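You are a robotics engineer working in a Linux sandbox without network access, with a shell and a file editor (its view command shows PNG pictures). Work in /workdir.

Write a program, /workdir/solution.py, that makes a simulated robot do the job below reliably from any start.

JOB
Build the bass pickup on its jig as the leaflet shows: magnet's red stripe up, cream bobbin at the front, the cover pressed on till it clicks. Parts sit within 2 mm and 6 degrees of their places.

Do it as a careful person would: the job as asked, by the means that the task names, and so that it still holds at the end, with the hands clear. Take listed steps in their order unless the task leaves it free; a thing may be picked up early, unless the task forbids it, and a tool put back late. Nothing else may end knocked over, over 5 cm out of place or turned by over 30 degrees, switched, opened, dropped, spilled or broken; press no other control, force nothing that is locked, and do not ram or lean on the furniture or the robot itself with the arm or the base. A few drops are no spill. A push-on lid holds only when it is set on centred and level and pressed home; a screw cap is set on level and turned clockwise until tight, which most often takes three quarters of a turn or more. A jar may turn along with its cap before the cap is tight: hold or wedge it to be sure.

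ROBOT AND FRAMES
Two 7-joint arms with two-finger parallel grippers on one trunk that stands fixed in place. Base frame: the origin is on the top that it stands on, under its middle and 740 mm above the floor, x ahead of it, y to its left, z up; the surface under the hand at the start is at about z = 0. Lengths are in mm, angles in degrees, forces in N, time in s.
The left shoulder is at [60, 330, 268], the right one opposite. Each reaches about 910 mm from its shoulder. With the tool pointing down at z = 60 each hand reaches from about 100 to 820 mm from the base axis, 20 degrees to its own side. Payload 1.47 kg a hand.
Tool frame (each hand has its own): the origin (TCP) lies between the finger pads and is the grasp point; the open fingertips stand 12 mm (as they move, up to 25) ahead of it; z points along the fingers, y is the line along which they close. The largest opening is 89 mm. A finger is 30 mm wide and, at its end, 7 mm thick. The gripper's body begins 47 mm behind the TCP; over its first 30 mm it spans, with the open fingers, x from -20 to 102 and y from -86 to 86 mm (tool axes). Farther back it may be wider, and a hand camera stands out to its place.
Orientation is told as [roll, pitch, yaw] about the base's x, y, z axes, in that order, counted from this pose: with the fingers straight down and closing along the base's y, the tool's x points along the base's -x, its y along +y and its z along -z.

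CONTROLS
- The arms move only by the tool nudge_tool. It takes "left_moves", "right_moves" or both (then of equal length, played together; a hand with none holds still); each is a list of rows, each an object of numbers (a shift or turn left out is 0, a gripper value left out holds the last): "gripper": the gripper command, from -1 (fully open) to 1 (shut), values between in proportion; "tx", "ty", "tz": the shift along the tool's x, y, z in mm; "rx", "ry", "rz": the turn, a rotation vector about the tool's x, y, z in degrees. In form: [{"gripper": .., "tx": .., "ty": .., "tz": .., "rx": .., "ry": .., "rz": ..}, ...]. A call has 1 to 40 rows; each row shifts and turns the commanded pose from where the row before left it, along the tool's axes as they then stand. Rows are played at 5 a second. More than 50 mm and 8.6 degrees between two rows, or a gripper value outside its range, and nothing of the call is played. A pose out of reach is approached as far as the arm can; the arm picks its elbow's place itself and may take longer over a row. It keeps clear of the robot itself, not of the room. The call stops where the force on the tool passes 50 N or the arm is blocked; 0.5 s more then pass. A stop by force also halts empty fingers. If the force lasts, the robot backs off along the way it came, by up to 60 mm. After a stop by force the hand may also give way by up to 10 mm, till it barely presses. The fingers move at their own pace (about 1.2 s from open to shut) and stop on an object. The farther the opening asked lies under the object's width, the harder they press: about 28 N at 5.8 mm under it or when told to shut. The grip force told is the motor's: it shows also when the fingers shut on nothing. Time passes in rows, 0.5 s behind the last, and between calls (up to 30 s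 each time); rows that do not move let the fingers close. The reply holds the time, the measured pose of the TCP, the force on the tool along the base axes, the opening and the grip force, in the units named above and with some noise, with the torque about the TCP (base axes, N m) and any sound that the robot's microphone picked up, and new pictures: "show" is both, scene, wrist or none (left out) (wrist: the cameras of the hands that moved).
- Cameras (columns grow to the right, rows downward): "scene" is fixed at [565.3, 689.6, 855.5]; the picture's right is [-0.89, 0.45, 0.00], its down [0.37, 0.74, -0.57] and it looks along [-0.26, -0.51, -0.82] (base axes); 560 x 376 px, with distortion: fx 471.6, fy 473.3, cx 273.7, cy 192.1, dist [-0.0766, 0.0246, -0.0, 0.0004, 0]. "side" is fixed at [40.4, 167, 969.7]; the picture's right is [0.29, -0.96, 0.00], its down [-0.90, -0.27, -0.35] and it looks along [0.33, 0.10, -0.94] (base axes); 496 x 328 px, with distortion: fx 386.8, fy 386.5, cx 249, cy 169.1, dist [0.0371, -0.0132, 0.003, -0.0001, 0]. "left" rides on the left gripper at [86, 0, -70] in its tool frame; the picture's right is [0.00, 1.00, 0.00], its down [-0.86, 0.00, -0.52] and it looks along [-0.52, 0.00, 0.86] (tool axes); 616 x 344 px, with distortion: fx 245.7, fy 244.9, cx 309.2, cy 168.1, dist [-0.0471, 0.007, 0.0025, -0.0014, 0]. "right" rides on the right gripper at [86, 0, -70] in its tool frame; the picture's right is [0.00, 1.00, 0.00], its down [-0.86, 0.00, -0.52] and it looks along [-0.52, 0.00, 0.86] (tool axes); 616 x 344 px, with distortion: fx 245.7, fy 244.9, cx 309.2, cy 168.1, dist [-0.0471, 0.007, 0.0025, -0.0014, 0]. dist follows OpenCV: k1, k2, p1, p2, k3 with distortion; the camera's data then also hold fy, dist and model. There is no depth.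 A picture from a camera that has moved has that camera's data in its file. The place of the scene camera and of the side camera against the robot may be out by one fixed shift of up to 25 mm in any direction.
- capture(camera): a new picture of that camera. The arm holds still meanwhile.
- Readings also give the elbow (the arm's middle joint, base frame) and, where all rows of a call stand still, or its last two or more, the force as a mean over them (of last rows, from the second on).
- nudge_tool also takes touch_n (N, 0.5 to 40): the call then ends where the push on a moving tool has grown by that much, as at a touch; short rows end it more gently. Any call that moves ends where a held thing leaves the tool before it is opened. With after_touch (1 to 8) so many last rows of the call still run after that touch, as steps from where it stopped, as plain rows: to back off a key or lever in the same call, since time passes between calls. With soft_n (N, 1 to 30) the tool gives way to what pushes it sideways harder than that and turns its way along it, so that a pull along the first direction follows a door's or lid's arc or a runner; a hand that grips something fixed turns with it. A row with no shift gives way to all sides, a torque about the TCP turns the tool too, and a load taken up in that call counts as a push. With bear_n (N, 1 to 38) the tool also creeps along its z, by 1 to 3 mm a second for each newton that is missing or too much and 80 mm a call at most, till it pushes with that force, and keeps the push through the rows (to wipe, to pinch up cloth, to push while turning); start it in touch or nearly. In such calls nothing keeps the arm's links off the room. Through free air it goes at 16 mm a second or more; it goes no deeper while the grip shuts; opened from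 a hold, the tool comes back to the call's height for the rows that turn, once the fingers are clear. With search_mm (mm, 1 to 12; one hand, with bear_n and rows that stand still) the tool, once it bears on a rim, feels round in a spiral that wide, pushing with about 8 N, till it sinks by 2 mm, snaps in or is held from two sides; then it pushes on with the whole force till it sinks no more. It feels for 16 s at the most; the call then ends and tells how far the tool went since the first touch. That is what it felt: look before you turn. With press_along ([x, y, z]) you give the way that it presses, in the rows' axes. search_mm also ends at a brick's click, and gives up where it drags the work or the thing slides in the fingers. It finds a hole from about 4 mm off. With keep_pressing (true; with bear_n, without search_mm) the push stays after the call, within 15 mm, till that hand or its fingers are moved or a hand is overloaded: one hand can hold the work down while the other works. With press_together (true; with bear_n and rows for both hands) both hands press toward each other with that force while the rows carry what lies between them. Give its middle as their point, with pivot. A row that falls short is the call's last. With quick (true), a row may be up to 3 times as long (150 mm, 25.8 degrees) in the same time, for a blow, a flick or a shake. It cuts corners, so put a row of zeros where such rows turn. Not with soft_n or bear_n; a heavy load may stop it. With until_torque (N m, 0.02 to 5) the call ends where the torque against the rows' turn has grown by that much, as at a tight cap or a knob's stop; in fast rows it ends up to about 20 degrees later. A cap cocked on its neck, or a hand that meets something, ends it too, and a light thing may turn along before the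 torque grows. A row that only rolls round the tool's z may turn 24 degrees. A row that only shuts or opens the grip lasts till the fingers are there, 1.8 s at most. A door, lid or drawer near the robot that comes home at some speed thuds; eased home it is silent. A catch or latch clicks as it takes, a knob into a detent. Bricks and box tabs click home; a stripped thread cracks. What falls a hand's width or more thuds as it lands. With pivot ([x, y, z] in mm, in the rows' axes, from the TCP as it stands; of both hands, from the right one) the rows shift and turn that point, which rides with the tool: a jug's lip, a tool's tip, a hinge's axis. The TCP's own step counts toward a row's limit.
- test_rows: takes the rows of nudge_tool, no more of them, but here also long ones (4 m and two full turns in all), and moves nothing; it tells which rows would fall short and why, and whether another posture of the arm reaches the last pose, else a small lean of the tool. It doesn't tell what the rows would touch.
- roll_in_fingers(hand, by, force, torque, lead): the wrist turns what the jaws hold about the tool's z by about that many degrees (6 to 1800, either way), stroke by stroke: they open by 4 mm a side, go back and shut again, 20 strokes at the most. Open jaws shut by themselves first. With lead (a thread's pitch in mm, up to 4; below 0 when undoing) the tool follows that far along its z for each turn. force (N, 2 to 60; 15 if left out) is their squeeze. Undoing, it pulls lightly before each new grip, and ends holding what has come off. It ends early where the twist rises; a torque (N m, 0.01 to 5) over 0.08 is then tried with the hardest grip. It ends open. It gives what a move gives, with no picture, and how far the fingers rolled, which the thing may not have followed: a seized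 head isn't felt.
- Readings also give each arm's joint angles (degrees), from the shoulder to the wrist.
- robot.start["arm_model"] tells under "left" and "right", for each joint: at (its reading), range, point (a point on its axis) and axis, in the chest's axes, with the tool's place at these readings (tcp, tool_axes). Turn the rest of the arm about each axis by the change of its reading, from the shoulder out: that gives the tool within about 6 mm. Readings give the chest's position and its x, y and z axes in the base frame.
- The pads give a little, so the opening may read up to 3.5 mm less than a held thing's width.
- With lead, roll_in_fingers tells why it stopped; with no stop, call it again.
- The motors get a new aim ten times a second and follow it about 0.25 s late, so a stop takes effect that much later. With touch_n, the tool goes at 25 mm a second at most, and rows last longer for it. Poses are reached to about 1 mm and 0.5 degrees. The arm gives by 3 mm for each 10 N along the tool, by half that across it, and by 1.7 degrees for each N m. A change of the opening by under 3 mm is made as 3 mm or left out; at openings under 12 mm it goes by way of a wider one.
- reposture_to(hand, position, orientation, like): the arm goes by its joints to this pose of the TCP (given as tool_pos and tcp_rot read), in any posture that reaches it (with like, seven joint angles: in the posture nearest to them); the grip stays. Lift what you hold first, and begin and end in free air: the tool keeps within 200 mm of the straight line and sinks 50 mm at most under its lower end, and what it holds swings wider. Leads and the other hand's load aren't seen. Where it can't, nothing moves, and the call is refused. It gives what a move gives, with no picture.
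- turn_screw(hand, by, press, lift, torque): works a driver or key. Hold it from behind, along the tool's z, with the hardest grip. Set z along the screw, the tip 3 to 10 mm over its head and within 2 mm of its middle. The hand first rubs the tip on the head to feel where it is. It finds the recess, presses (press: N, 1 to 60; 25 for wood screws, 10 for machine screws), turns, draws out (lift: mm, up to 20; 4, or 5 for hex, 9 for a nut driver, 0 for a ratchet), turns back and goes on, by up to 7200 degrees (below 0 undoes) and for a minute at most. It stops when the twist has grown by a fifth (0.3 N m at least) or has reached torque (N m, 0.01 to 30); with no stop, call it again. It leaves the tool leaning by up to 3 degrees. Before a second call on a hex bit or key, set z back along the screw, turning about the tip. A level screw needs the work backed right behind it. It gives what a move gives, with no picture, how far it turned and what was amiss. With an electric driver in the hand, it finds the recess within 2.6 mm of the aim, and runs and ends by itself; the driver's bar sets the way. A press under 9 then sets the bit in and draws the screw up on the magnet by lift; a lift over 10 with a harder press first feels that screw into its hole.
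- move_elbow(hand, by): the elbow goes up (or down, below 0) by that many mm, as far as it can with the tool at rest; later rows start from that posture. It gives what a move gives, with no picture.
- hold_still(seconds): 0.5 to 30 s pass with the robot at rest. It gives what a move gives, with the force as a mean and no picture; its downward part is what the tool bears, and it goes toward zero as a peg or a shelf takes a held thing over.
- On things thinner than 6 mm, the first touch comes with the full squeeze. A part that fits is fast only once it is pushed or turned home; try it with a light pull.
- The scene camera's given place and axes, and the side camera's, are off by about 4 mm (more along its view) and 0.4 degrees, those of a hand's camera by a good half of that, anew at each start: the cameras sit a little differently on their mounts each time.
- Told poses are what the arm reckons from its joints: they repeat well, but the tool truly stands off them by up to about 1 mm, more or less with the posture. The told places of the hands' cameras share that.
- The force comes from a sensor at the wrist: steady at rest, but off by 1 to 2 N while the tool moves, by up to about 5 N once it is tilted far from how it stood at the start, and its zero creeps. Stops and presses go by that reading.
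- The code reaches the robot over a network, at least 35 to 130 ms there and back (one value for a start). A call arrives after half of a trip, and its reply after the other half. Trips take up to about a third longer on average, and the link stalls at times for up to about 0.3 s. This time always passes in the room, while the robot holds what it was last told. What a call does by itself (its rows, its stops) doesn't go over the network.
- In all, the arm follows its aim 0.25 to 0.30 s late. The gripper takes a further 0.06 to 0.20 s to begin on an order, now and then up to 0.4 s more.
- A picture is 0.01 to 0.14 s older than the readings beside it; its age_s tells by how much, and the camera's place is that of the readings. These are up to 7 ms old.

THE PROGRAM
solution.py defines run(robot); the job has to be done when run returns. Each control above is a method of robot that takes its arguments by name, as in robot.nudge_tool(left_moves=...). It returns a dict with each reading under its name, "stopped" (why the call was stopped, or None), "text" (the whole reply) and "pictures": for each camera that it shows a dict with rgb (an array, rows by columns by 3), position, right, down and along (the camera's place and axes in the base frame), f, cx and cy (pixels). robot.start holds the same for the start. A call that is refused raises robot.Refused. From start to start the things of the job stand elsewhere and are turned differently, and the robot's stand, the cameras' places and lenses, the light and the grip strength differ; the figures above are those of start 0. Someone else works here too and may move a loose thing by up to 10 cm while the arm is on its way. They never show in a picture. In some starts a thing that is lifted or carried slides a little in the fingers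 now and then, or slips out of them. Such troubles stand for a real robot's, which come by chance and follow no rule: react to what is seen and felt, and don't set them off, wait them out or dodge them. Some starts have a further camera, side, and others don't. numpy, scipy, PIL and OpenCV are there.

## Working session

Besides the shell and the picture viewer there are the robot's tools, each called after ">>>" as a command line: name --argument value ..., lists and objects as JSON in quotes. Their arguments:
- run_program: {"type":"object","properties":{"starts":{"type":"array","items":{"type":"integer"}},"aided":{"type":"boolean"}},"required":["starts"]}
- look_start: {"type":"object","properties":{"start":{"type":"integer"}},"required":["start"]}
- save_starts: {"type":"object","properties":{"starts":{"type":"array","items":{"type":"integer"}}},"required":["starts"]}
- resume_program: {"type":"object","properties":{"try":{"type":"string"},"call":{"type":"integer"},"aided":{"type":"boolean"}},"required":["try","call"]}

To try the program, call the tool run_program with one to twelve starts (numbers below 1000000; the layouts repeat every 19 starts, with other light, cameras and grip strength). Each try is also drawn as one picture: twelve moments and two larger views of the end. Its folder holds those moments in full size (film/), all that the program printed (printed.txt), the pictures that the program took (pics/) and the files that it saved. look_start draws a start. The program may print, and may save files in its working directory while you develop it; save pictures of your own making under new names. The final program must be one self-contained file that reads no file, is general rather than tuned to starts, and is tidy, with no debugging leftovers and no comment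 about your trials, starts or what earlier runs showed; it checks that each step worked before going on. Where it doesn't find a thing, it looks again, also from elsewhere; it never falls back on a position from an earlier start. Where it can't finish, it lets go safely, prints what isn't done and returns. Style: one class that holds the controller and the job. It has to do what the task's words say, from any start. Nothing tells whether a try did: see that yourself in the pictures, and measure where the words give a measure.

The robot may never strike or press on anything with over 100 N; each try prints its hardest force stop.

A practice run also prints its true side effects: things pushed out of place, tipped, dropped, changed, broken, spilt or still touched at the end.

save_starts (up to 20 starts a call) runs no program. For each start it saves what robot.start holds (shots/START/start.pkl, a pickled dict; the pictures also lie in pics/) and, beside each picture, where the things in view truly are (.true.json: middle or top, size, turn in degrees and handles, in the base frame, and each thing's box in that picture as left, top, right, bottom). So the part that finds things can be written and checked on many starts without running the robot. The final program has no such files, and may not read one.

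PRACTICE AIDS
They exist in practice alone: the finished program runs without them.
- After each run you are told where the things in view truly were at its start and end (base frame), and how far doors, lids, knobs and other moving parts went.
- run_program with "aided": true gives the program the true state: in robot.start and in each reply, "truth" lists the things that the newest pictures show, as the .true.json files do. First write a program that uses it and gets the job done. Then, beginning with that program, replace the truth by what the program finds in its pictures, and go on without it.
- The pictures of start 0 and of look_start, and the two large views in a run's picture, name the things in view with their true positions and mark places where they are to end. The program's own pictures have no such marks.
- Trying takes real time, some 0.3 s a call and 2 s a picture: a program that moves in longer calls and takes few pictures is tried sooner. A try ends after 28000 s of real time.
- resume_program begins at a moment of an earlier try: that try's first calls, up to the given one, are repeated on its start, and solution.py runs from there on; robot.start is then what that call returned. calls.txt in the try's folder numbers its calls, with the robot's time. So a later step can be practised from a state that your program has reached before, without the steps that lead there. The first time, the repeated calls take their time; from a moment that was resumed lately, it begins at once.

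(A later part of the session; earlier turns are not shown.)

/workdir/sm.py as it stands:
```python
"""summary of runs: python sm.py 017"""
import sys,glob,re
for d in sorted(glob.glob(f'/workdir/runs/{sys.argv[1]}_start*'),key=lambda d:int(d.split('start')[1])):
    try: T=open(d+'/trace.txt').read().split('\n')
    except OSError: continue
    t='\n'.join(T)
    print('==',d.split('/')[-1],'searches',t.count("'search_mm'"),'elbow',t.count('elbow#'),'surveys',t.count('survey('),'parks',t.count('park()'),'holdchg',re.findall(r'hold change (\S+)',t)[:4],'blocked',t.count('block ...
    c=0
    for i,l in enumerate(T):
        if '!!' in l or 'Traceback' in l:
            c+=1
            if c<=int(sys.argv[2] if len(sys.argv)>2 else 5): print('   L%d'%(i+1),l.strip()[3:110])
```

>>> run_program --starts '[0,3,5,18,1,2,4,7,9,10,11,12]'

```text
start 0: the program ran to its end; ended at 756 s after 332 calls; force stops 0; side effects: none; picture: runs/018_start0/film.png
truly, at the start (base frame, mm): brass baseplate middle [306.0, 337.0, 9.0], turned 92.0 degrees; bar magnet middle [465.0, 210.0, 3.0], turned 51.0 degrees; cream bobbin middle [564.0, 228.0, 7.0], turned -124.0 degrees; black bobbin middle [532.0, 348.0, 7.0], turned -142.0 degrees; pole piece middle [263.0, 59.0, 13.0], turned 118.0 degrees; pole piece middle [203.0, 186.0, 13.0], turned 112.0 degrees; pole piece middle [68.0, 160.0, 13.0], turned 114.0 degrees; pole piece middle [350.0, 56.0, 13.0], turned -12.0 degrees; pole piece middle [514.0, 253.0, 13.0], turned 174.0 degrees; pole piece middle [435.0, 242.0, 5.0], turned 45.0 degrees; pole piece middle [214.0, 276.0, 13.0], turned -15.0 degrees; pole piece middle [390.0, 159.0, 13.0], turned 141.0 degrees; pickup cover middle [291.0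, -16.0, 11.0], turned -154.0 degrees; leaflet middle [608.0, 16.0, 133.0], turned -146.0 degrees; magnet rest middle [424.0, 127.0, 5.0], turned -135.0 degrees; pole rack middle [191.0, 92.0, 7.0], turned -135.0 degrees
truly, at the end (base frame, mm): brass baseplate middle [354.0, 198.0, 29.0], turned 45.0 degrees; bar magnet middle [354.0, 198.0, 25.0], turned 45.0 degrees; cream bobbin middle [346.0, 206.0, 35.0], turned -135.0 degrees; black bobbin middle [362.0, 190.0, 35.0], turned -135.0 degrees; pole piece middle [366.0, 226.0, 35.0], turned -146.0 degrees; pole piece middle [340.0, 199.0, 35.0], turned -169.0 degrees; pole piece middle [356.0, 183.0, 35.0], turned -147.0 degrees; pole piece middle [369.0, 197.0, 35.0], turned 80.0 degrees; pole piece middle [326.0, 186.0, 35.0], turned -147.0 degrees; pole piece middle [342.0, 170.0, 35.0], turned 12.0 degrees; pole piece middle [353.0, 213.0, 35.0], turned 56.0 degrees; pole piece middle [383.0, 210.0, 35.0], turned -146.0 degrees; pickup cover middle [354.0, 198.0, 33.0], turned 45.0 degrees; magnet rest middle [424.0, 127.0, 5.0], turned -135.0 degrees; pole rack middle [191.0, 92.0, 7.0], turned -135.0 degrees; baseplate rest middle [456.0, 371.0, 6.0], turned -135.0 degrees
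1 setbacks; The pickup is built and the cover has clicked.

start 3: the program ran to its end; ended at 752 s after 338 calls; force stops 0; side effects: none; picture: runs/018_start3/film.png
truly, at the start (base frame, mm): brass baseplate middle [509.0, 172.0, 17.0], turned 120.0 degrees; bar magnet middle [410.0, 129.0, 5.0], turned 151.0 degrees; cream bobbin middle [499.0, 227.0, 7.0], turned -128.0 degrees; black bobbin middle [492.0, 294.0, 7.0], turned -130.0 degrees; pole piece middle [102.0, 61.0, 13.0], turned -47.0 degrees; pole piece middle [245.0, 73.0, 5.0], turned 7.0 degrees; pole piece middle [157.0, 188.0, 13.0], turned 41.0 degrees; pole piece middle [215.0, 313.0, 13.0], turned -178.0 degrees; pole piece middle [190.0, -21.0, 13.0], turned 35.0 degrees; pole piece middle [419.0, 173.0, 13.0], turned 27.0 degrees; pole piece middle [226.0, 26.0, 13.0], turned 167.0 degrees; pole piece middle [46.0, 203.0, 13.0], turned -105.0 degrees; pickup cover middle [346.0, 71.0, 11.0], turned -173.0 degrees; leaflet middle [623.0, 4.0, 133.0], turned -138.0 degrees; magnet rest middle [438.0, 124.0, 5.0], turned -128.0 degrees; baseplate rest middle [456.0, 371.0, 6.0], turned -135.0 degrees
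truly, at the end (base frame, mm): brass baseplate middle [354.0, 198.0, 29.0], turned 45.0 degrees; bar magnet middle [354.0, 198.0, 25.0], turned -135.0 degrees; cream bobbin middle [346.0, 206.0, 35.0], turned -135.0 degrees; black bobbin middle [363.0, 190.0, 35.0], turned -135.0 degrees; pole piece middle [369.0, 197.0, 35.0], turned 80.0 degrees; pole piece middle [245.0, 73.0, 5.0], turned 7.0 degrees; pole piece middle [366.0, 227.0, 35.0], turned 147.0 degrees; pole piece middle [339.0, 200.0, 35.0], turned -131.0 degrees; pole piece middle [353.0, 213.0, 35.0], turned 148.0 degrees; pole piece middle [342.0, 170.0, 35.0], turned -96.0 degrees; pole piece middle [326.0, 186.0, 35.0], turned -86.0 degrees; pole piece middle [382.0, 210.0, 35.0], turned 13.0 degrees; pickup cover middle [354.0, 198.0, 33.0], turned -135.0 degrees; magnet rest middle [440.0, 122.0, 5.0], turned -126.0 degrees; pole rack middle [188.0, 107.0, 7.0], turned -153.0 degrees; baseplate rest middle [456.0, 371.0, 6.0], turned -135.0 degrees
4 setbacks; The pickup is built and the cover has clicked.

start 5: the program ran to its end; ended at 675 s after 332 calls; force stops 0; side effects: none; picture: runs/018_start5/film.png
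truly, at the start (base frame, mm): brass baseplate middle [451.0, 314.0, 21.0], turned 106.0 degrees; bar magnet middle [456.0, 147.0, 3.0], turned 144.0 degrees; cream bobbin middle [579.0, 266.0, 7.0], turned 12.0 degrees; black bobbin middle [475.0, 225.0, 7.0], turned -102.0 degrees; pole piece middle [76.0, 103.0, 13.0], turned 13.0 degrees; pole piece middle [364.0, 69.0, 13.0], turned 164.0 degrees; pole piece middle [430.0, 51.0, 13.0], turned 119.0 degrees; pole piece middle [306.0, -85.0, 13.0], turned 63.0 degrees; pole piece middle [322.0, 300.0, 13.0], turned -127.0 degrees; pole piece middle [252.0, 250.0, 13.0], turned -138.0 degrees; pole piece middle [330.0, 243.0, 9.0], turned 29.0 degrees; pole piece middle [364.0, 115.0, 13.0], turned -71.0 degrees; pickup cover middle [255.0, -3.0, 11.0], turned -122.0 degrees; leaflet middle [529.0, -47.0, 133.0], turned -132.0 degrees; baseplate rest middle [449.0, 376.0, 6.0], turned -132.0 degrees; magnet rest middle [424.0, 127.0, 5.0], turned -135.0 degrees
truly, at the end (base frame, mm): brass baseplate middle [354.0, 198.0, 29.0], turned 45.0 degrees; bar magnet middle [354.0, 198.0, 25.0], turned -135.0 degrees; cream bobbin middle [346.0, 206.0, 35.0], turned 45.0 degrees; black bobbin middle [362.0, 190.0, 35.0], turned 45.0 degrees; pole piece middle [355.0, 183.0, 35.0], turned 124.0 degrees; pole piece middle [382.0, 210.0, 35.0], turned -106.0 degrees; pole piece middle [326.0, 186.0, 35.0], turned 147.0 degrees; pole piece middle [369.0, 197.0, 35.0], turned -146.0 degrees; pole piece middle [366.0, 226.0, 35.0], turned -77.0 degrees; pole piece middle [339.0, 199.0, 35.0], turned -80.0 degrees; pole piece middle [342.0, 170.0, 35.0], turned 56.0 degrees; pole piece middle [353.0, 213.0, 35.0],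 turned 10.0 degrees; pickup cover middle [354.0, 198.0, 33.0], turned 45.0 degrees; magnet rest middle [424.0, 127.0, 5.0], turned -135.0 degrees; pole rack middle [191.0, 92.0, 7.0], turned -135.0 degrees; baseplate rest middle [449.0, 376.0, 6.0], turned -132.0 degrees
0 setbacks; The pickup is built and the cover has clicked.

start 18: the program ran to its end; ended at 620 s after 296 calls; force stops 0; side effects: none; picture: runs/018_start18/film.png
truly, at the start (base frame, mm): brass baseplate middle [64.0, -104.0, 9.0], turned -4.0 degrees; bar magnet middle [398.0, 140.0, 3.0], turned -70.0 degrees; cream bobbin middle [221.0, 181.0, 7.0], turned 7.0 degrees; black bobbin middle [171.0, 53.0, 7.0], turned 6.0 degrees; pole piece middle [362.0, -244.0, 13.0], turned -170.0 degrees; pole piece middle [257.0, 78.0, 13.0], turned -160.0 degrees; pole piece middle [496.0, -211.0, 13.0], turned -115.0 degrees; pole piece middle [351.0, 74.0, 13.0], turned -163.0 degrees; pole piece middle [419.0, 45.0, 13.0], turned 120.0 degrees; pole piece middle [310.0, 217.0, 13.0], turned 7.0 degrees; pole piece middle [340.0, -76.0, 13.0], turned 68.0 degrees; pole piece middle [431.0, 30.0, 5.0], turned 33.0 degrees; pickup cover middle [491.0, 179.0, 11.0], turned 173.0 degrees; leaflet middle [383.0, 349.0, 133.0], turned 0.0 degrees; magnet rest middle [310.0, 110.0, 5.0], turned 0.0 degrees; pole rack middle [500.0, -30.0, 7.0], turned 0.0 degrees
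truly, at the end (base frame, mm): brass baseplate middle [310.0, 10.0, 29.0], turned 0.0 degrees; bar magnet middle [310.0, 10.0, 25.0], turned 180.0 degrees; cream bobbin middle [310.0, -1.0, 35.0], turned 0.0 degrees; black bobbin middle [311.0, 22.0, 35.0], turned 0.0 degrees; pole piece middle [301.0, -1.0, 35.0], turned 170.0 degrees; pole piece middle [339.0, -2.0, 35.0], turned 148.0 degrees; pole piece middle [282.0, 22.0, 35.0], turned -123.0 degrees; pole piece middle [282.0, -1.0, 35.0], turned 147.0 degrees; pole piece middle [320.0, 22.0, 35.0], turned 79.0 degrees; pole piece middle [301.0, 22.0, 35.0], turned -9.0 degrees; pole piece middle [320.0, -1.0, 35.0], turned 34.0 degrees; pole piece middle [339.0, 22.0, 35.0], turned 143.0 degrees; pickup cover middle [310.0, 10.0, 33.0], turned 180.0 degrees; leaflet middle [383.0, 349.0, 133.0], turned 0.0 degrees; magnet rest middle [310.0, 110.0, 5.0], turned 0.0 degrees; pole rack middle [500.0, -30.0, 7.0], turned 0.0 degrees
0 setbacks; The pickup is built and the cover has clicked.

start 1: the program ran to its end; ended at 647 s after 307 calls; force stops 0; side effects: none; picture: runs/018_start1/film.png
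truly, at the start (base frame, mm): brass baseplate middle [623.0, 223.0, 9.0], turned -115.0 degrees; bar magnet middle [392.0, 135.0, 5.0], turned -22.0 degrees; cream bobbin middle [567.0, 254.0, 7.0], turned -148.0 degrees; black bobbin middle [535.0, 315.0, 7.0], turned -136.0 degrees; pole piece middle [349.0, -85.0, 13.0], turned -41.0 degrees; pole piece middle [466.0, 300.0, 13.0], turned -114.0 degrees; pole piece middle [482.0, 178.0, 13.0], turned 62.0 degrees; pole piece middle [525.0, 89.0, 13.0], turned -175.0 degrees; pole piece middle [261.0, 229.0, 13.0], turned 28.0 degrees; pole piece middle [233.0, 243.0, 13.0], turned -23.0 degrees; pole piece middle [200.0, -27.0, 13.0], turned -174.0 degrees; pole piece middle [342.0, 256.0, 13.0], turned -109.0 degrees; pickup cover middle [401.0, 2.0, 11.0], turned -154.0 degrees; baseplate rest middle [456.0, 371.0, 6.0], turned -135.0 degrees; leaflet middle [575.0, -53.0, 133.0], turned -135.0 degrees; magnet rest middle [414.0, 119.0, 5.0], turned -139.0 degrees
truly, at the end (base frame, mm): brass baseplate middle [354.0, 198.0, 29.0], turned -135.0 degrees; bar magnet middle [355.0, 198.0, 25.0], turned 45.0 degrees; cream bobbin middle [346.0, 207.0, 35.0], turned -135.0 degrees; black bobbin middle [362.0, 190.0, 35.0], turned -135.0 degrees; pole piece middle [342.0, 170.0, 35.0], turned 124.0 degrees; pole piece middle [369.0, 197.0, 35.0], turned -70.0 degrees; pole piece middle [366.0, 227.0, 35.0], turned 124.0 degrees; pole piece middle [326.0, 186.0, 35.0], turned -145.0 degrees; pole piece middle [353.0, 213.0, 35.0], turned 99.0 degrees; pole piece middle [382.0, 210.0, 35.0], turned 36.0 degrees; pole piece middle [339.0, 200.0, 35.0], turned -72.0 degrees; pole piece middle [355.0, 184.0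, 35.0], turned -27.0 degrees; pickup cover middle [354.0, 198.0, 33.0], turned -135.0 degrees; magnet rest middle [414.0, 119.0, 5.0], turned -139.0 degrees; pole rack middle [191.0, 92.0, 7.0], turned -135.0 degrees; baseplate rest middle [456.0, 371.0, 6.0], turned -135.0 degrees
1 setbacks; The pickup is built and the cover has clicked.

start 2: the program ran to its end; ended at 573 s after 284 calls; force stops 0; side effects: none; picture: runs/018_start2/film.png
truly, at the start (base frame, mm): brass baseplate middle [292.0, 356.0, 16.0], turned -170.0 degrees; bar magnet middle [377.0, 61.0, 11.0], turned 105.0 degrees; cream bobbin middle [503.0, 103.0, 7.0], turned -138.0 degrees; black bobbin middle [471.0, 325.0, 7.0], turned -155.0 degrees; pole piece middle [468.0, 161.0, 13.0], turned 81.0 degrees; pole piece middle [407.0, 10.0, 13.0], turned 111.0 degrees; pole piece middle [131.0, 144.0, 13.0], turned -166.0 degrees; pole piece middle [86.0, 157.0, 13.0], turned -73.0 degrees; pole piece middle [45.0, 150.0, 13.0], turned 112.0 degrees; pole piece middle [303.0, 38.0, 13.0], turned 44.0 degrees; pole piece middle [218.0, 291.0, 13.0], turned 2.0 degrees; pole piece middle [155.0, 195.0, 13.0], turned 26.0 degrees; pickup cover middle [246.0, -19.0, 11.0], turned -118.0 degrees; baseplate rest middle [374.0, 343.0, 6.0], turned -148.0 degrees; leaflet middle [548.0, -67.0, 133.0], turned -143.0 degrees; magnet rest middle [389.0, 92.0, 5.0], turned -135.0 degrees
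truly, at the end (base frame, mm): brass baseplate middle [318.0, 163.0, 29.0], turned -135.0 degrees; bar magnet middle [318.0, 163.0, 25.0], turned -136.0 degrees; cream bobbin middle [310.0, 171.0, 35.0], turned -135.0 degrees; black bobbin middle [326.0, 155.0, 35.0], turned -135.0 degrees; pole piece middle [346.0, 175.0, 35.0], turned 146.0 degrees; pole piece middle [303.0, 164.0, 35.0], turned 154.0 degrees; pole piece middle [289.0, 151.0, 35.0], turned -55.0 degrees; pole piece middle [333.0, 161.0, 35.0], turned 57.0 degrees; pole piece middle [306.0, 135.0, 35.0], turned -147.0 degrees; pole piece middle [320.0, 148.0, 35.0], turned 146.0 degrees; pole piece middle [316.0, 177.0, 35.0], turned 68.0 degrees; pole piece middle [330.0, 191.0, 35.0], turned 121.0 degrees; pickup cover middle [318.0, 163.0, 33.0], turned 45.0 degrees; magnet rest middle [389.0, 92.0, 5.0], turned -135.0 degrees; baseplate rest middle [374.0, 343.0, 6.0], turned -148.0 degrees; pole rack middle [156.0, 57.0, 7.0], turned -135.0 degrees
1 setbacks; The pickup is built and the cover has clicked.

start 4: the program ran to its end; ended at 542 s after 265 calls; force stops 0; side effects: none; picture: runs/018_start4/film.png
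truly, at the start (base frame, mm): brass baseplate middle [605.0, 205.0, 9.0], turned -150.0 degrees; bar magnet middle [386.0, 67.0, 3.0], turned -58.0 degrees; cream bobbin middle [529.0, 235.0, 7.0], turned -132.0 degrees; black bobbin middle [542.0, 320.0, 7.0], turned 58.0 degrees; pole piece middle [232.0, 321.0, 13.0], turned 59.0 degrees; pole piece middle [457.0, 292.0, 13.0], turned 1.0 degrees; pole piece middle [284.0, 285.0, 13.0], turned 36.0 degrees; pole piece middle [390.0, -66.0, 13.0], turned 45.0 degrees; pole piece middle [494.0, 165.0, 13.0], turned 122.0 degrees; pole piece middle [313.0, 230.0, 13.0], turned 124.0 degrees; pole piece middle [376.0, 10.0, 13.0], turned -112.0 degrees; pickup cover middle [267.0, -47.0, 11.0], turned -137.0 degrees; leaflet middle [572.0, -64.0, 133.0], turned -135.0 degrees; magnet rest middle [424.0, 127.0, 5.0], turned -135.0 degrees; baseplate rest middle [456.0, 371.0, 6.0], turned -135.0 degrees; pole rack middle [191.0, 92.0, 7.0], turned -135.0 degrees
truly, at the end (base frame, mm): brass baseplate middle [354.0, 197.0, 29.0], turned -135.0 degrees; bar magnet middle [354.0, 197.0, 25.0], turned 45.0 degrees; cream bobbin middle [346.0, 205.0, 35.0], turned -135.0 degrees; black bobbin middle [362.0, 189.0, 35.0], turned 45.0 degrees; pole piece middle [365.0, 226.0, 35.0], turned 99.0 degrees; pole piece middle [325.0, 185.0, 35.0], turned 48.0 degrees; pole piece middle [352.0, 212.0, 35.0], turned 98.0 degrees; pole piece middle [355.0, 182.0, 35.0], turned -144.0 degrees; pole piece middle [342.0, 169.0, 35.0], turned -164.0 degrees; pole piece middle [339.0, 199.0, 35.0], turned -166.0 degrees; pole piece middle [369.0, 196.0, 35.0], turned -168.0 degrees; pole piece middle [382.0, 209.0, 35.0],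 turned -36.0 degrees; pickup cover middle [354.0, 197.0, 33.0], turned 45.0 degrees; magnet rest middle [424.0, 127.0, 5.0], turned -135.0 degrees; pole rack middle [191.0, 92.0, 7.0], turned -135.0 degrees; duct tape middle [219.0, -446.0, 24.0], turned -115.0 degrees
0 setbacks; The pickup is built and the cover has clicked.

start 7: the program ran to its end; ended at 674 s after 304 calls; force stops 0; side effects: none; picture: runs/018_start7/film.png
truly, at the start (base frame, mm): brass baseplate middle [331.0, 348.0, 9.0], turned 137.0 degrees; bar magnet middle [495.0, 213.0, 3.0], turned 84.0 degrees; cream bobbin middle [551.0, 188.0, 7.0], turned -104.0 degrees; black bobbin middle [484.0, 288.0, 7.0], turned 45.0 degrees; pole piece middle [367.0, -18.0, 13.0], turned 100.0 degrees; pole piece middle [217.0, 6.0, 13.0], turned 12.0 degrees; pole piece middle [262.0, -16.0, 13.0], turned -137.0 degrees; pole piece middle [312.0, 246.0, 13.0], turned -120.0 degrees; pole piece middle [217.0, 335.0, 13.0], turned 100.0 degrees; pole piece middle [247.0, 166.0, 13.0], turned -79.0 degrees; pole piece middle [157.0, 246.0, 13.0], turned 54.0 degrees; pole piece middle [234.0, 212.0, 13.0], turned 115.0 degrees; pickup cover middle [331.0, 70.0, 11.0], turned -7.0 degrees; magnet rest middle [424.0, 127.0, 5.0], turned -135.0 degrees; leaflet middle [611.0, 5.0, 133.0], turned -139.0 degrees; pole rack middle [191.0, 92.0, 7.0], turned -135.0 degrees
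truly, at the end (base frame, mm): brass baseplate middle [354.0, 198.0, 29.0], turned 45.0 degrees; bar magnet middle [354.0, 198.0, 25.0], turned -134.0 degrees; cream bobbin middle [345.0, 206.0, 35.0], turned 45.0 degrees; black bobbin middle [362.0, 190.0, 35.0], turned 45.0 degrees; pole piece middle [369.0, 197.0, 35.0], turned -124.0 degrees; pole piece middle [382.0, 210.0, 35.0], turned 127.0 degrees; pole piece middle [342.0, 170.0, 35.0], turned -36.0 degrees; pole piece middle [352.0, 213.0, 35.0], turned -57.0 degrees; pole piece middle [325.0, 186.0, 35.0], turned 146.0 degrees; pole piece middle [366.0, 227.0, 35.0], turned 11.0 degrees; pole piece middle [356.0, 183.0, 35.0], turned 147.0 degrees; pole piece middle [339.0, 200.0, 35.0], turned -169.0 degrees; pickup cover middle [354.0, 198.0, 33.0], turned 45.0 degrees; magnet rest middle [424.0, 127.0, 5.0], turned -135.0 degrees; pole rack middle [191.0, 92.0, 7.0], turned -135.0 degrees; baseplate rest middle [456.0, 371.0, 6.0], turned -135.0 degrees
1 setbacks; The pickup is built and the cover has clicked.

start 9: the program ran to its end; ended at 543 s after 266 calls; force stops 0; side effects: none; picture: runs/018_start9/film.png
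truly, at the start (base frame, mm): brass baseplate middle [595.0, 334.0, 9.0], turned 138.0 degrees; bar magnet middle [468.0, 180.0, 3.0], turned -11.0 degrees; cream bobbin middle [580.0, 193.0, 7.0], turned -114.0 degrees; black bobbin middle [531.0, 237.0, 7.0], turned 45.0 degrees; pole piece middle [421.0, 300.0, 13.0], turned -77.0 degrees; pole piece middle [331.0, -73.0, 13.0], turned -157.0 degrees; pole piece middle [176.0, 179.0, 13.0], turned -113.0 degrees; pole piece middle [372.0, 108.0, 13.0], turned 69.0 degrees; pole piece middle [333.0, 86.0, 13.0], turned 61.0 degrees; pole piece middle [248.0, 212.0, 13.0], turned 80.0 degrees; pole piece middle [275.0, 241.0, 13.0], turned -12.0 degrees; pole piece middle [106.0, 47.0, 13.0], turned -147.0 degrees; pickup cover middle [444.0, 54.0, 11.0], turned -134.0 degrees; leaflet middle [606.0, -21.0, 133.0], turned -138.0 degrees; magnet rest middle [424.0, 127.0, 5.0], turned -135.0 degrees; pole rack middle [191.0, 92.0, 7.0], turned -135.0 degrees
truly, at the end (base frame, mm): brass baseplate middle [354.0, 198.0, 29.0], turned 45.0 degrees; bar magnet middle [354.0, 198.0, 25.0], turned 44.0 degrees; cream bobbin middle [346.0, 206.0, 35.0], turned -136.0 degrees; black bobbin middle [362.0, 189.0, 35.0], turned 45.0 degrees; pole piece middle [339.0, 199.0, 35.0], turned -35.0 degrees; pole piece middle [355.0, 183.0, 35.0], turned -79.0 degrees; pole piece middle [382.0, 209.0, 35.0], turned -12.0 degrees; pole piece middle [369.0, 196.0, 35.0], turned 150.0 degrees; pole piece middle [325.0, 186.0, 35.0], turned 146.0 degrees; pole piece middle [352.0, 212.0, 35.0], turned 169.0 degrees; pole piece middle [366.0, 226.0, 35.0], turned 57.0 degrees; pole piece middle [342.0, 169.0, 35.0], turned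 -21.0 degrees; pickup cover middle [354.0, 198.0, 33.0], turned -136.0 degrees; magnet rest middle [424.0, 127.0, 5.0], turned -135.0 degrees; pole rack middle [191.0, 92.0, 7.0], turned -135.0 degrees; baseplate rest middle [456.0, 371.0, 6.0], turned -135.0 degrees
0 setbacks; The pickup is built and the cover has clicked.

start 10: the program ran to its end; ended at 664 s after 289 calls; force stops 0; side effects: none; picture: runs/018_start10/film.png
truly, at the start (base frame, mm): brass baseplate middle [340.0, 413.0, 16.0], turned -150.0 degrees; bar magnet middle [363.0, 79.0, 3.0], turned -179.0 degrees; cream bobbin middle [588.0, 223.0, 7.0], turned -103.0 degrees; black bobbin middle [491.0, 240.0, 7.0], turned -165.0 degrees; pole piece middle [257.0, 225.0, 13.0], turned 161.0 degrees; pole piece middle [200.0, 219.0, 13.0], turned -136.0 degrees; pole piece middle [328.0, -45.0, 13.0], turned 38.0 degrees; pole piece middle [94.0, 11.0, 13.0], turned 74.0 degrees; pole piece middle [459.0, 167.0, 13.0], turned 3.0 degrees; pole piece middle [468.0, 116.0, 13.0], turned -144.0 degrees; pole piece middle [351.0, 300.0, 13.0], turned 70.0 degrees; pole piece middle [246.0, 172.0, 13.0], turned 106.0 degrees; pickup cover middle [290.0, 21.0, 11.0], turned -135.0 degrees; leaflet middle [557.0, -77.0, 133.0], turned -130.0 degrees; baseplate rest middle [423.0, 403.0, 6.0], turned -158.0 degrees; magnet rest middle [424.0, 127.0, 5.0], turned -135.0 degrees
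truly, at the end (base frame, mm): brass baseplate middle [354.0, 198.0, 29.0], turned -135.0 degrees; bar magnet middle [354.0, 197.0, 25.0], turned -135.0 degrees; cream bobbin middle [346.0, 205.0, 35.0], turned -135.0 degrees; black bobbin middle [362.0, 189.0, 35.0], turned 45.0 degrees; pole piece middle [353.0, 212.0, 35.0], turned -131.0 degrees; pole piece middle [383.0, 209.0, 35.0], turned -56.0 degrees; pole piece middle [338.0, 6.0, 5.0], turned 140.0 degrees; pole piece middle [342.0, 169.0, 35.0], turned 122.0 degrees; pole piece middle [326.0, 185.0, 35.0], turned 71.0 degrees; pole piece middle [369.0, 196.0, 35.0], turned -79.0 degrees; pole piece middle [366.0, 226.0, 35.0], turned 133.0 degrees; pole piece middle [339.0, 199.0, 35.0], turned -169.0 degrees; pickup cover middle [354.0, 198.0, 33.0], turned 45.0 degrees; magnet rest middle [427.0, 122.0, 5.0], turned -142.0 degrees; pole rack middle [191.0, 92.0, 7.0], turned -135.0 degrees; duct tape middle [219.0, -446.0, 24.0], turned -115.0 degrees
2 setbacks; The pickup is built and the cover has clicked.

start 11: the program ran to its end; ended at 593 s after 292 calls; force stops 0; side effects: none; picture: runs/018_start11/film.png
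truly, at the start (base frame, mm): brass baseplate middle [422.0, 322.0, 18.0], turned 0.0 degrees; bar magnet middle [398.0, 118.0, 13.0], turned -40.0 degrees; cream bobbin middle [548.0, 259.0, 7.0], turned 106.0 degrees; black bobbin middle [487.0, 316.0, 7.0], turned -137.0 degrees; pole piece middle [214.0, 232.0, 13.0], turned 6.0 degrees; pole piece middle [531.0, 187.0, 13.0], turned -67.0 degrees; pole piece middle [201.0, 265.0, 13.0], turned -95.0 degrees; pole piece middle [187.0, 328.0, 13.0], turned -10.0 degrees; pole piece middle [89.0, 197.0, 13.0], turned 105.0 degrees; pole piece middle [469.0, 81.0, 13.0], turned 119.0 degrees; pole piece middle [257.0, -55.0, 13.0], turned -48.0 degrees; pole piece middle [146.0, -62.0, 13.0], turned -108.0 degrees; pickup cover middle [362.0, 25.0, 11.0], turned 14.0 degrees; leaflet middle [632.0, 15.0, 133.0], turned -136.0 degrees; magnet rest middle [410.0, 137.0, 5.0], turned -134.0 degrees; baseplate rest middle [440.0, 389.0, 6.0], turned -137.0 degrees
truly, at the end (base frame, mm): brass baseplate middle [354.0, 198.0, 29.0], turned 45.0 degrees; bar magnet middle [354.0, 198.0, 25.0], turned 45.0 degrees; cream bobbin middle [346.0, 206.0, 35.0], turned -135.0 degrees; black bobbin middle [362.0, 189.0, 35.0], turned -135.0 degrees; pole piece middle [366.0, 226.0, 35.0], turned 93.0 degrees; pole piece middle [339.0, 199.0, 35.0], turned -4.0 degrees; pole piece middle [326.0, 186.0, 35.0], turned -36.0 degrees; pole piece middle [355.0, 183.0, 35.0], turned 34.0 degrees; pole piece middle [369.0, 196.0, 35.0], turned -123.0 degrees; pole piece middle [352.0, 213.0, 35.0], turned -154.0 degrees; pole piece middle [342.0, 169.0, 35.0], turned 55.0 degrees; pole piece middle [382.0, 210.0, 35.0], turned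 8.0 degrees; pickup cover middle [354.0, 198.0, 33.0], turned 45.0 degrees; magnet rest middle [410.0, 138.0, 5.0], turned -135.0 degrees; pole rack middle [191.0, 92.0, 7.0], turned -135.0 degrees; baseplate rest middle [440.0, 389.0, 6.0], turned -137.0 degrees
0 setbacks; The pickup is built and the cover has clicked.

start 12: the program ran to its end; ended at 564 s after 267 calls; force stops 0; side effects: none; picture: runs/018_start12/film.png
truly, at the start (base frame, mm): brass baseplate middle [564.0, 219.0, 17.0], turned 159.0 degrees; bar magnet middle [460.0, 167.0, 8.0], turned 24.0 degrees; cream bobbin middle [534.0, 244.0, 7.0], turned -135.0 degrees; black bobbin middle [477.0, 278.0, 7.0], turned -127.0 degrees; pole piece middle [238.0, 319.0, 13.0], turned 177.0 degrees; pole piece middle [138.0, 204.0, 13.0], turned 39.0 degrees; pole piece middle [348.0, 94.0, 13.0], turned -111.0 degrees; pole piece middle [231.0, 180.0, 13.0], turned -106.0 degrees; pole piece middle [478.0, 100.0, 13.0], turned -78.0 degrees; pole piece middle [298.0, -74.0, 13.0], turned -141.0 degrees; pole piece middle [44.0, 163.0, 13.0], turned 90.0 degrees; pole piece middle [211.0, 247.0, 13.0], turned 165.0 degrees; pickup cover middle [371.0, 9.0, 11.0], turned -39.0 degrees; baseplate rest middle [456.0, 371.0, 6.0], turned -135.0 degrees; leaflet middle [589.0, -39.0, 133.0], turned -141.0 degrees; magnet rest middle [424.0, 127.0, 5.0], turned -135.0 degrees
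truly, at the end (base frame, mm): brass baseplate middle [354.0, 198.0, 29.0], turned 45.0 degrees; bar magnet middle [354.0, 197.0, 25.0], turned 45.0 degrees; cream bobbin middle [346.0, 206.0, 35.0], turned -135.0 degrees; black bobbin middle [362.0, 190.0, 35.0], turned -135.0 degrees; pole piece middle [382.0, 209.0, 35.0], turned -143.0 degrees; pole piece middle [339.0, 199.0, 35.0], turned 149.0 degrees; pole piece middle [369.0, 196.0, 35.0], turned -30.0 degrees; pole piece middle [366.0, 226.0, 35.0], turned -11.0 degrees; pole piece middle [342.0, 169.0, 35.0], turned -10.0 degrees; pole piece middle [325.0, 186.0, 35.0], turned -32.0 degrees; pole piece middle [355.0, 182.0, 35.0], turned -169.0 degrees; pole piece middle [352.0, 213.0, 35.0], turned -117.0 degrees; pickup cover middle [354.0, 198.0, 33.0], turned 45.0 degrees; magnet rest middle [424.0, 127.0, 5.0], turned -135.0 degrees; pole rack middle [191.0, 92.0, 7.0], turned -135.0 degrees; baseplate rest middle [456.0, 371.0, 6.0], turned -135.0 degrees
0 setbacks; The pickup is built and the cover has clicked.
```

```bash
cd /workdir; python sm.py 018; for s in 3 10; do echo; n=$(grep -n "fit_pole(5 False" runs/018_start$s/trace.txt | cut -d: -f1); sed -n "$n,$((n+34))p" runs/018_start$s/trace.txt | cut -c1-170; done
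```

```text
== 018_start0 searches 11 elbow 3 surveys 2 parks 1 holdchg ['[-0.2,1.1,-5.0,2.2,0.1,0.1]'] blocked 0 #330 t753 r2214
   L331 the cover is not between the fingers #294 t672 r1891
== 018_start1 searches 5 elbow 7 surveys 1 parks 1 holdchg ['[-0.4,0.5,-1.7,2.6,0.2,-0.1]'] blocked 0 #305 t644 r1711
   L79 the magnet does not sit right #63 t181 r510
== 018_start2 searches 0 elbow 4 surveys 2 parks 1 holdchg ['[-0.1,0.6,-4.1,2.0,0.1,-0.1]', '[0.1,0.3,0.4,-0.0,2.2,0.1]'] blocked 0 #282 t571 r1409
   L118 the part slipped out of the fingers #89 t217 r590
== 018_start3 searches 2 elbow 5 surveys 5 parks 1 holdchg ['[-0.8,0.9,-1.3,2.4,0.2,-0.1]'] blocked 0 #336 t750 r1796
   L35 the part slipped out of the fingers #32 t95 r282
   L91 the fingers met something beside the magnet #67 t204 r569
   L118 the fingers met something beside the magnet #87 t250 r667
   L344 the part slipped out of the fingers #280 t645 r1536
== 018_start4 searches 0 elbow 2 surveys 1 parks 1 holdchg [] blocked 0 #263 t539 r1405
== 018_start5 searches 4 elbow 6 surveys 1 parks 1 holdchg [] blocked 0 #330 t672 r1775
== 018_start7 searches 6 elbow 2 surveys 4 parks 1 holdchg ['[-0.9,-0.4,-0.6,2.1,0.1,0.1]'] blocked 0 #302 t671 r1794
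   L114 the black bobbin is not between the fingers #84 t224 r622
== 018_start9 searches 2 elbow 6 surveys 1 parks 1 holdchg [] blocked 0 #264 t540 r1397
== 018_start10 searches 7 elbow 5 surveys 3 parks 1 holdchg ['[-0.2,0.8,-1.5,2.5,0.2,-0.1]'] blocked 0 #287 t662 r1847
   L119 the part slipped out of the fingers #87 t238 r694
   L287 the part slipped out of the fingers #234 t540 r1488
== 018_start11 searches 0 elbow 5 surveys 3 parks 1 holdchg [] blocked 0 #290 t591 r1460
== 018_start12 searches 2 elbow 4 surveys 2 parks 1 holdchg ['[-0.9,0.3,-0.6,2.4,0.0,0.1]'] blocked 0 #265 t561 r1470
== 018_start18 searches 8 elbow 3 surveys 1 parks 1 holdchg [] blocked 0 #294 t618 r1752

fit_pole(5 False) #249 t579 r1388
 choose() -> <[103.8,62.1,39.5,0.0,0.0,100.0] c=0.00>
 measure_pole(<pole [103.8,62.1,0.0,0.0,0.0,0.0] s=0.79> <[103.8,62.1,39.5,0.0,0.0,100.0] c=0.00>) #250 t579 r1389
  search([v251]) -> [<pole [102.8,61.1,0.0,0.0,0.0,0.0] s=0.99>]
  fit([v251]) -> [[102.1,61.3,-0.0,-0.0,-0.0,0.0] 0.92]
 take(<pole [102.1,61.3,-0.0,-0.0,-0.0,0.0] s=0.79> <[102.1,61.3,39.5,-0.0,0.0,100.0] c=0.00>) #251 t584 r1398
  play#254 ['touch_n'] [102.1,61.0,39.3,0.2,0.1,99.7] F[0.1,-0.5,0.5] op16.9 gf0  
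  play#255 [] [102.1,61.2,39.2,0.2,0.1,99.7] F[0.2,-0.5,0.6] op9.1 gf28  
 insert([368.1,197.0,21.6,0.0,0.0,-135.1]) #256 t591 r1411
  choose() -> <[368.1,197.2,72.8,0.2,0.1,-135.1] c=0.14>
  play#259 ['touch_n'] [367.9,197.0,69.0,0.1,-0.2,-135.1] F[0.4,-0.5,0.2] op9.1 gf28  
 play#260 [] [367.9,197.0,69.0,0.1,-0.2,-135.1] F[0.4,-0.5,0.5] op16.4 gf0  
 is_filled(5) #261 t602 r1438
  play#263 [] [368.3,196.9,88.9,0.1,-0.2,-135.1] F[0.1,-0.7,0.3] op0.0 gf21  
  play#264 ['touch_n'] [369.5,196.7,71.0,-0.2,0.2,-135.1] F[0.5,-0.6,0.4] op0.0 gf20 the force on the tool changed by as much as  
  play#265 ['touch_n'] [369.3,196.7,71.0,-0.2,0.2,-135.1] F[0.2,-0.6,0.8] op0.0 gf21 the force on the tool changed by as much as  
 is_filled -> True
fit_pole(6 False) #266 t609 r1458
 stand_up(<lying pole [429.3,174.1,0.0,0.0,0.0,30.0] s=0.93>) #266 t609 r1458
  choose() -> <[429.3,174.1,25.5,0.0,0.0,-150.0] c=0.07>
  measure_lying_pole(<lying pole [429.3,174.1,0.0,0.0,0.0,30.0] s=0.93>) #266 t609 r1458
   choose() -> <[429.3,174.1,92.1,0.0,0.0,-67.9] c=1.12>
   choose() -> <[429.3,174.1,92.1,0.0,0.0,-157.9] c=0.04>
   choose() -> <[429.3,174.1,92.1,0.0,0.0,112.1] c=0.04>
   choose() -> <[429.3,174.1,92.1,0.0,0.0,22.1] c=1.12>
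   search([v267 v268 v269 v270]) -> [<lying pole [429.3,173.4,0.0,0.0,0.0,33.0] s=0.97>]
  choose() -> <[444.9,183.5,26.4,0.0,53.0,33.0] c=0.91>
  take(<lying pole [429.3,173.4,0.0,0.0,0.0,33.0] s=0.93> <[444.9,183.5,26.4,0.0,53.0,33.0] c=0.91>) #271 t625 r1489
   play#274 ['touch_n'] [444.7,183.6,27.1,0.2,52.9,33.1] F[0.7,-1.1,4.6] op16.1 gf0  
   play#275 [] [445.1,183.5,27.0,0.1,53.1,32.9] F[0.6,-1.0,5.0] op9.1 gf28  
  put_down() #276 t635 r1507
   choose() -> <[555.1,216.7,31.3,0.2,-36.9,-150.1] c=0.04>
   play#279 [] [555.3,216.5,76.4,0.2,-36.8,-149.9] F[0.9,-1.1,0.7] op9.1 gf28  
   play#280 [] [554.8,216.7,49.0,0.2,-36.9,-149.9] F[0.6,-0.9,0.8] op0.0 gf22 the held thing left the tool; the commanded  
   !! the part slipped out of the fingers #280 t645 r1536

fit_pole(5 False) #208 t498 r1388
 choose() -> <[466.8,117.0,39.5,0.0,0.0,160.0] c=0.00>
 measure_pole(<pole [466.8,117.0,0.0,0.0,0.0,0.0] s=0.86> <[466.8,117.0,39.5,0.0,0.0,160.0] c=0.00>) #209 t498 r1388
  search([v210]) -> [<pole [468.8,116.0,0.0,0.0,0.0,0.0] s=0.81>]
  fit([v210]) -> [[468.2,116.3,-0.0,-0.0,-0.0,0.0] 0.79]
 take(<pole [468.2,116.3,-0.0,-0.0,-0.0,0.0] s=0.86> <[468.2,116.3,39.5,0.0,0.0,160.0] c=0.00>) #210 t502 r1395
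  play#213 ['touch_n'] [468.2,115.9,40.1,0.0,0.3,160.0] F[-0.5,0.2,-0.3] op16.8 gf0  
  play#214 [] [468.2,116.1,39.9,0.0,0.3,160.1] F[-0.5,0.4,-0.3] op9.2 gf28  
 insert([368.5,197.0,21.6,0.0,0.0,-134.4]) #215 t509 r1407
  choose() -> <[368.5,197.0,73.5,-0.0,0.3,-134.4] c=0.15>
  play#218 ['touch_n'] [369.5,197.4,81.1,0.0,0.2,-134.5] F[-0.6,0.0,0.0] op9.2 gf28 the force on the tool changed by as much as  
  play#219 ['touch_n'] [367.6,196.7,70.1,0.0,0.3,-134.5] F[-0.2,0.6,-0.7] op9.2 gf28  
 play#220 [] [367.7,196.7,70.1,0.0,0.3,-134.5] F[-0.4,0.3,-0.6] op16.3 gf0  
 is_filled(5) #221 t519 r1436
  play#223 [] [369.2,196.7,87.9,0.0,0.3,-134.0] F[-0.4,0.7,-0.7] op0.0 gf21  
  play#224 ['touch_n'] [369.6,196.8,71.4,-0.2,-0.2,-134.6] F[-0.5,0.4,-0.3] op0.0 gf21 the force on the tool changed by as much as  
  play#225 ['touch_n'] [369.3,196.2,71.4,0.0,0.3,-134.5] F[-0.6,0.6,-0.3] op0.0 gf20 the force on the tool changed by as much as  
 is_filled -> True
fit_pole(6 False) #226 t526 r1458
 choose() -> <[329.8,-42.0,39.5,0.0,0.0,120.0] c=0.00>
 measure_pole(<pole [329.8,-42.0,0.0,0.0,0.0,0.0] s=0.77> <[329.8,-42.0,39.5,0.0,0.0,120.0] c=0.00>) #227 t526 r1459
  search([v228]) -> [<pole [328.8,-46.0,0.0,0.0,0.0,0.0] s=1.00>]
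  fit([v228]) -> [[328.6,-45.8,-0.0,-0.0,-0.0,0.0] 0.71]
 take(<pole [328.6,-45.8,-0.0,-0.0,-0.0,0.0] s=0.77> <[328.6,-45.8,39.5,-0.0,0.0,120.0] c=0.00>) #228 t531 r1468
  play#231 ['touch_n'] [328.6,-45.0,38.9,-0.1,0.2,120.0] F[-0.4,0.6,-0.6] op16.8 gf0  
  play#232 [] [328.5,-45.1,39.0,-0.1,0.2,120.0] F[-0.5,0.5,-0.5] op9.5 gf28  
 insert([355.2,183.4,21.6,0.0,0.0,-134.4]) #233 t538 r1485
  choose() -> <[354.7,182.8,72.6,-0.1,0.2,-134.4] c=0.17>
  play#234 [] [331.1,23.3,97.0,0.2,0.2,146.3] F[-0.4,0.2,-0.5] op0.0 gf22 the held thing left the tool; the commanded  
  !! the part slipped out of the fingers #234 t540 r1488
recover() #234 t540 r1488
 play#235 [] [331.2,23.1,97.0,0.1,0.1,146.2] F[-0.3,0.3,-0.6] op0.0 gf22  
fit_pole(6 True) #235 t541 r1491
 is_filled(6) #235 t541 r1491
  play#237 [] [354.7,183.9,88.5,0.2,-0.1,-134.5] F[-0.3,0.1,-0.4] op0.0 gf23  
```

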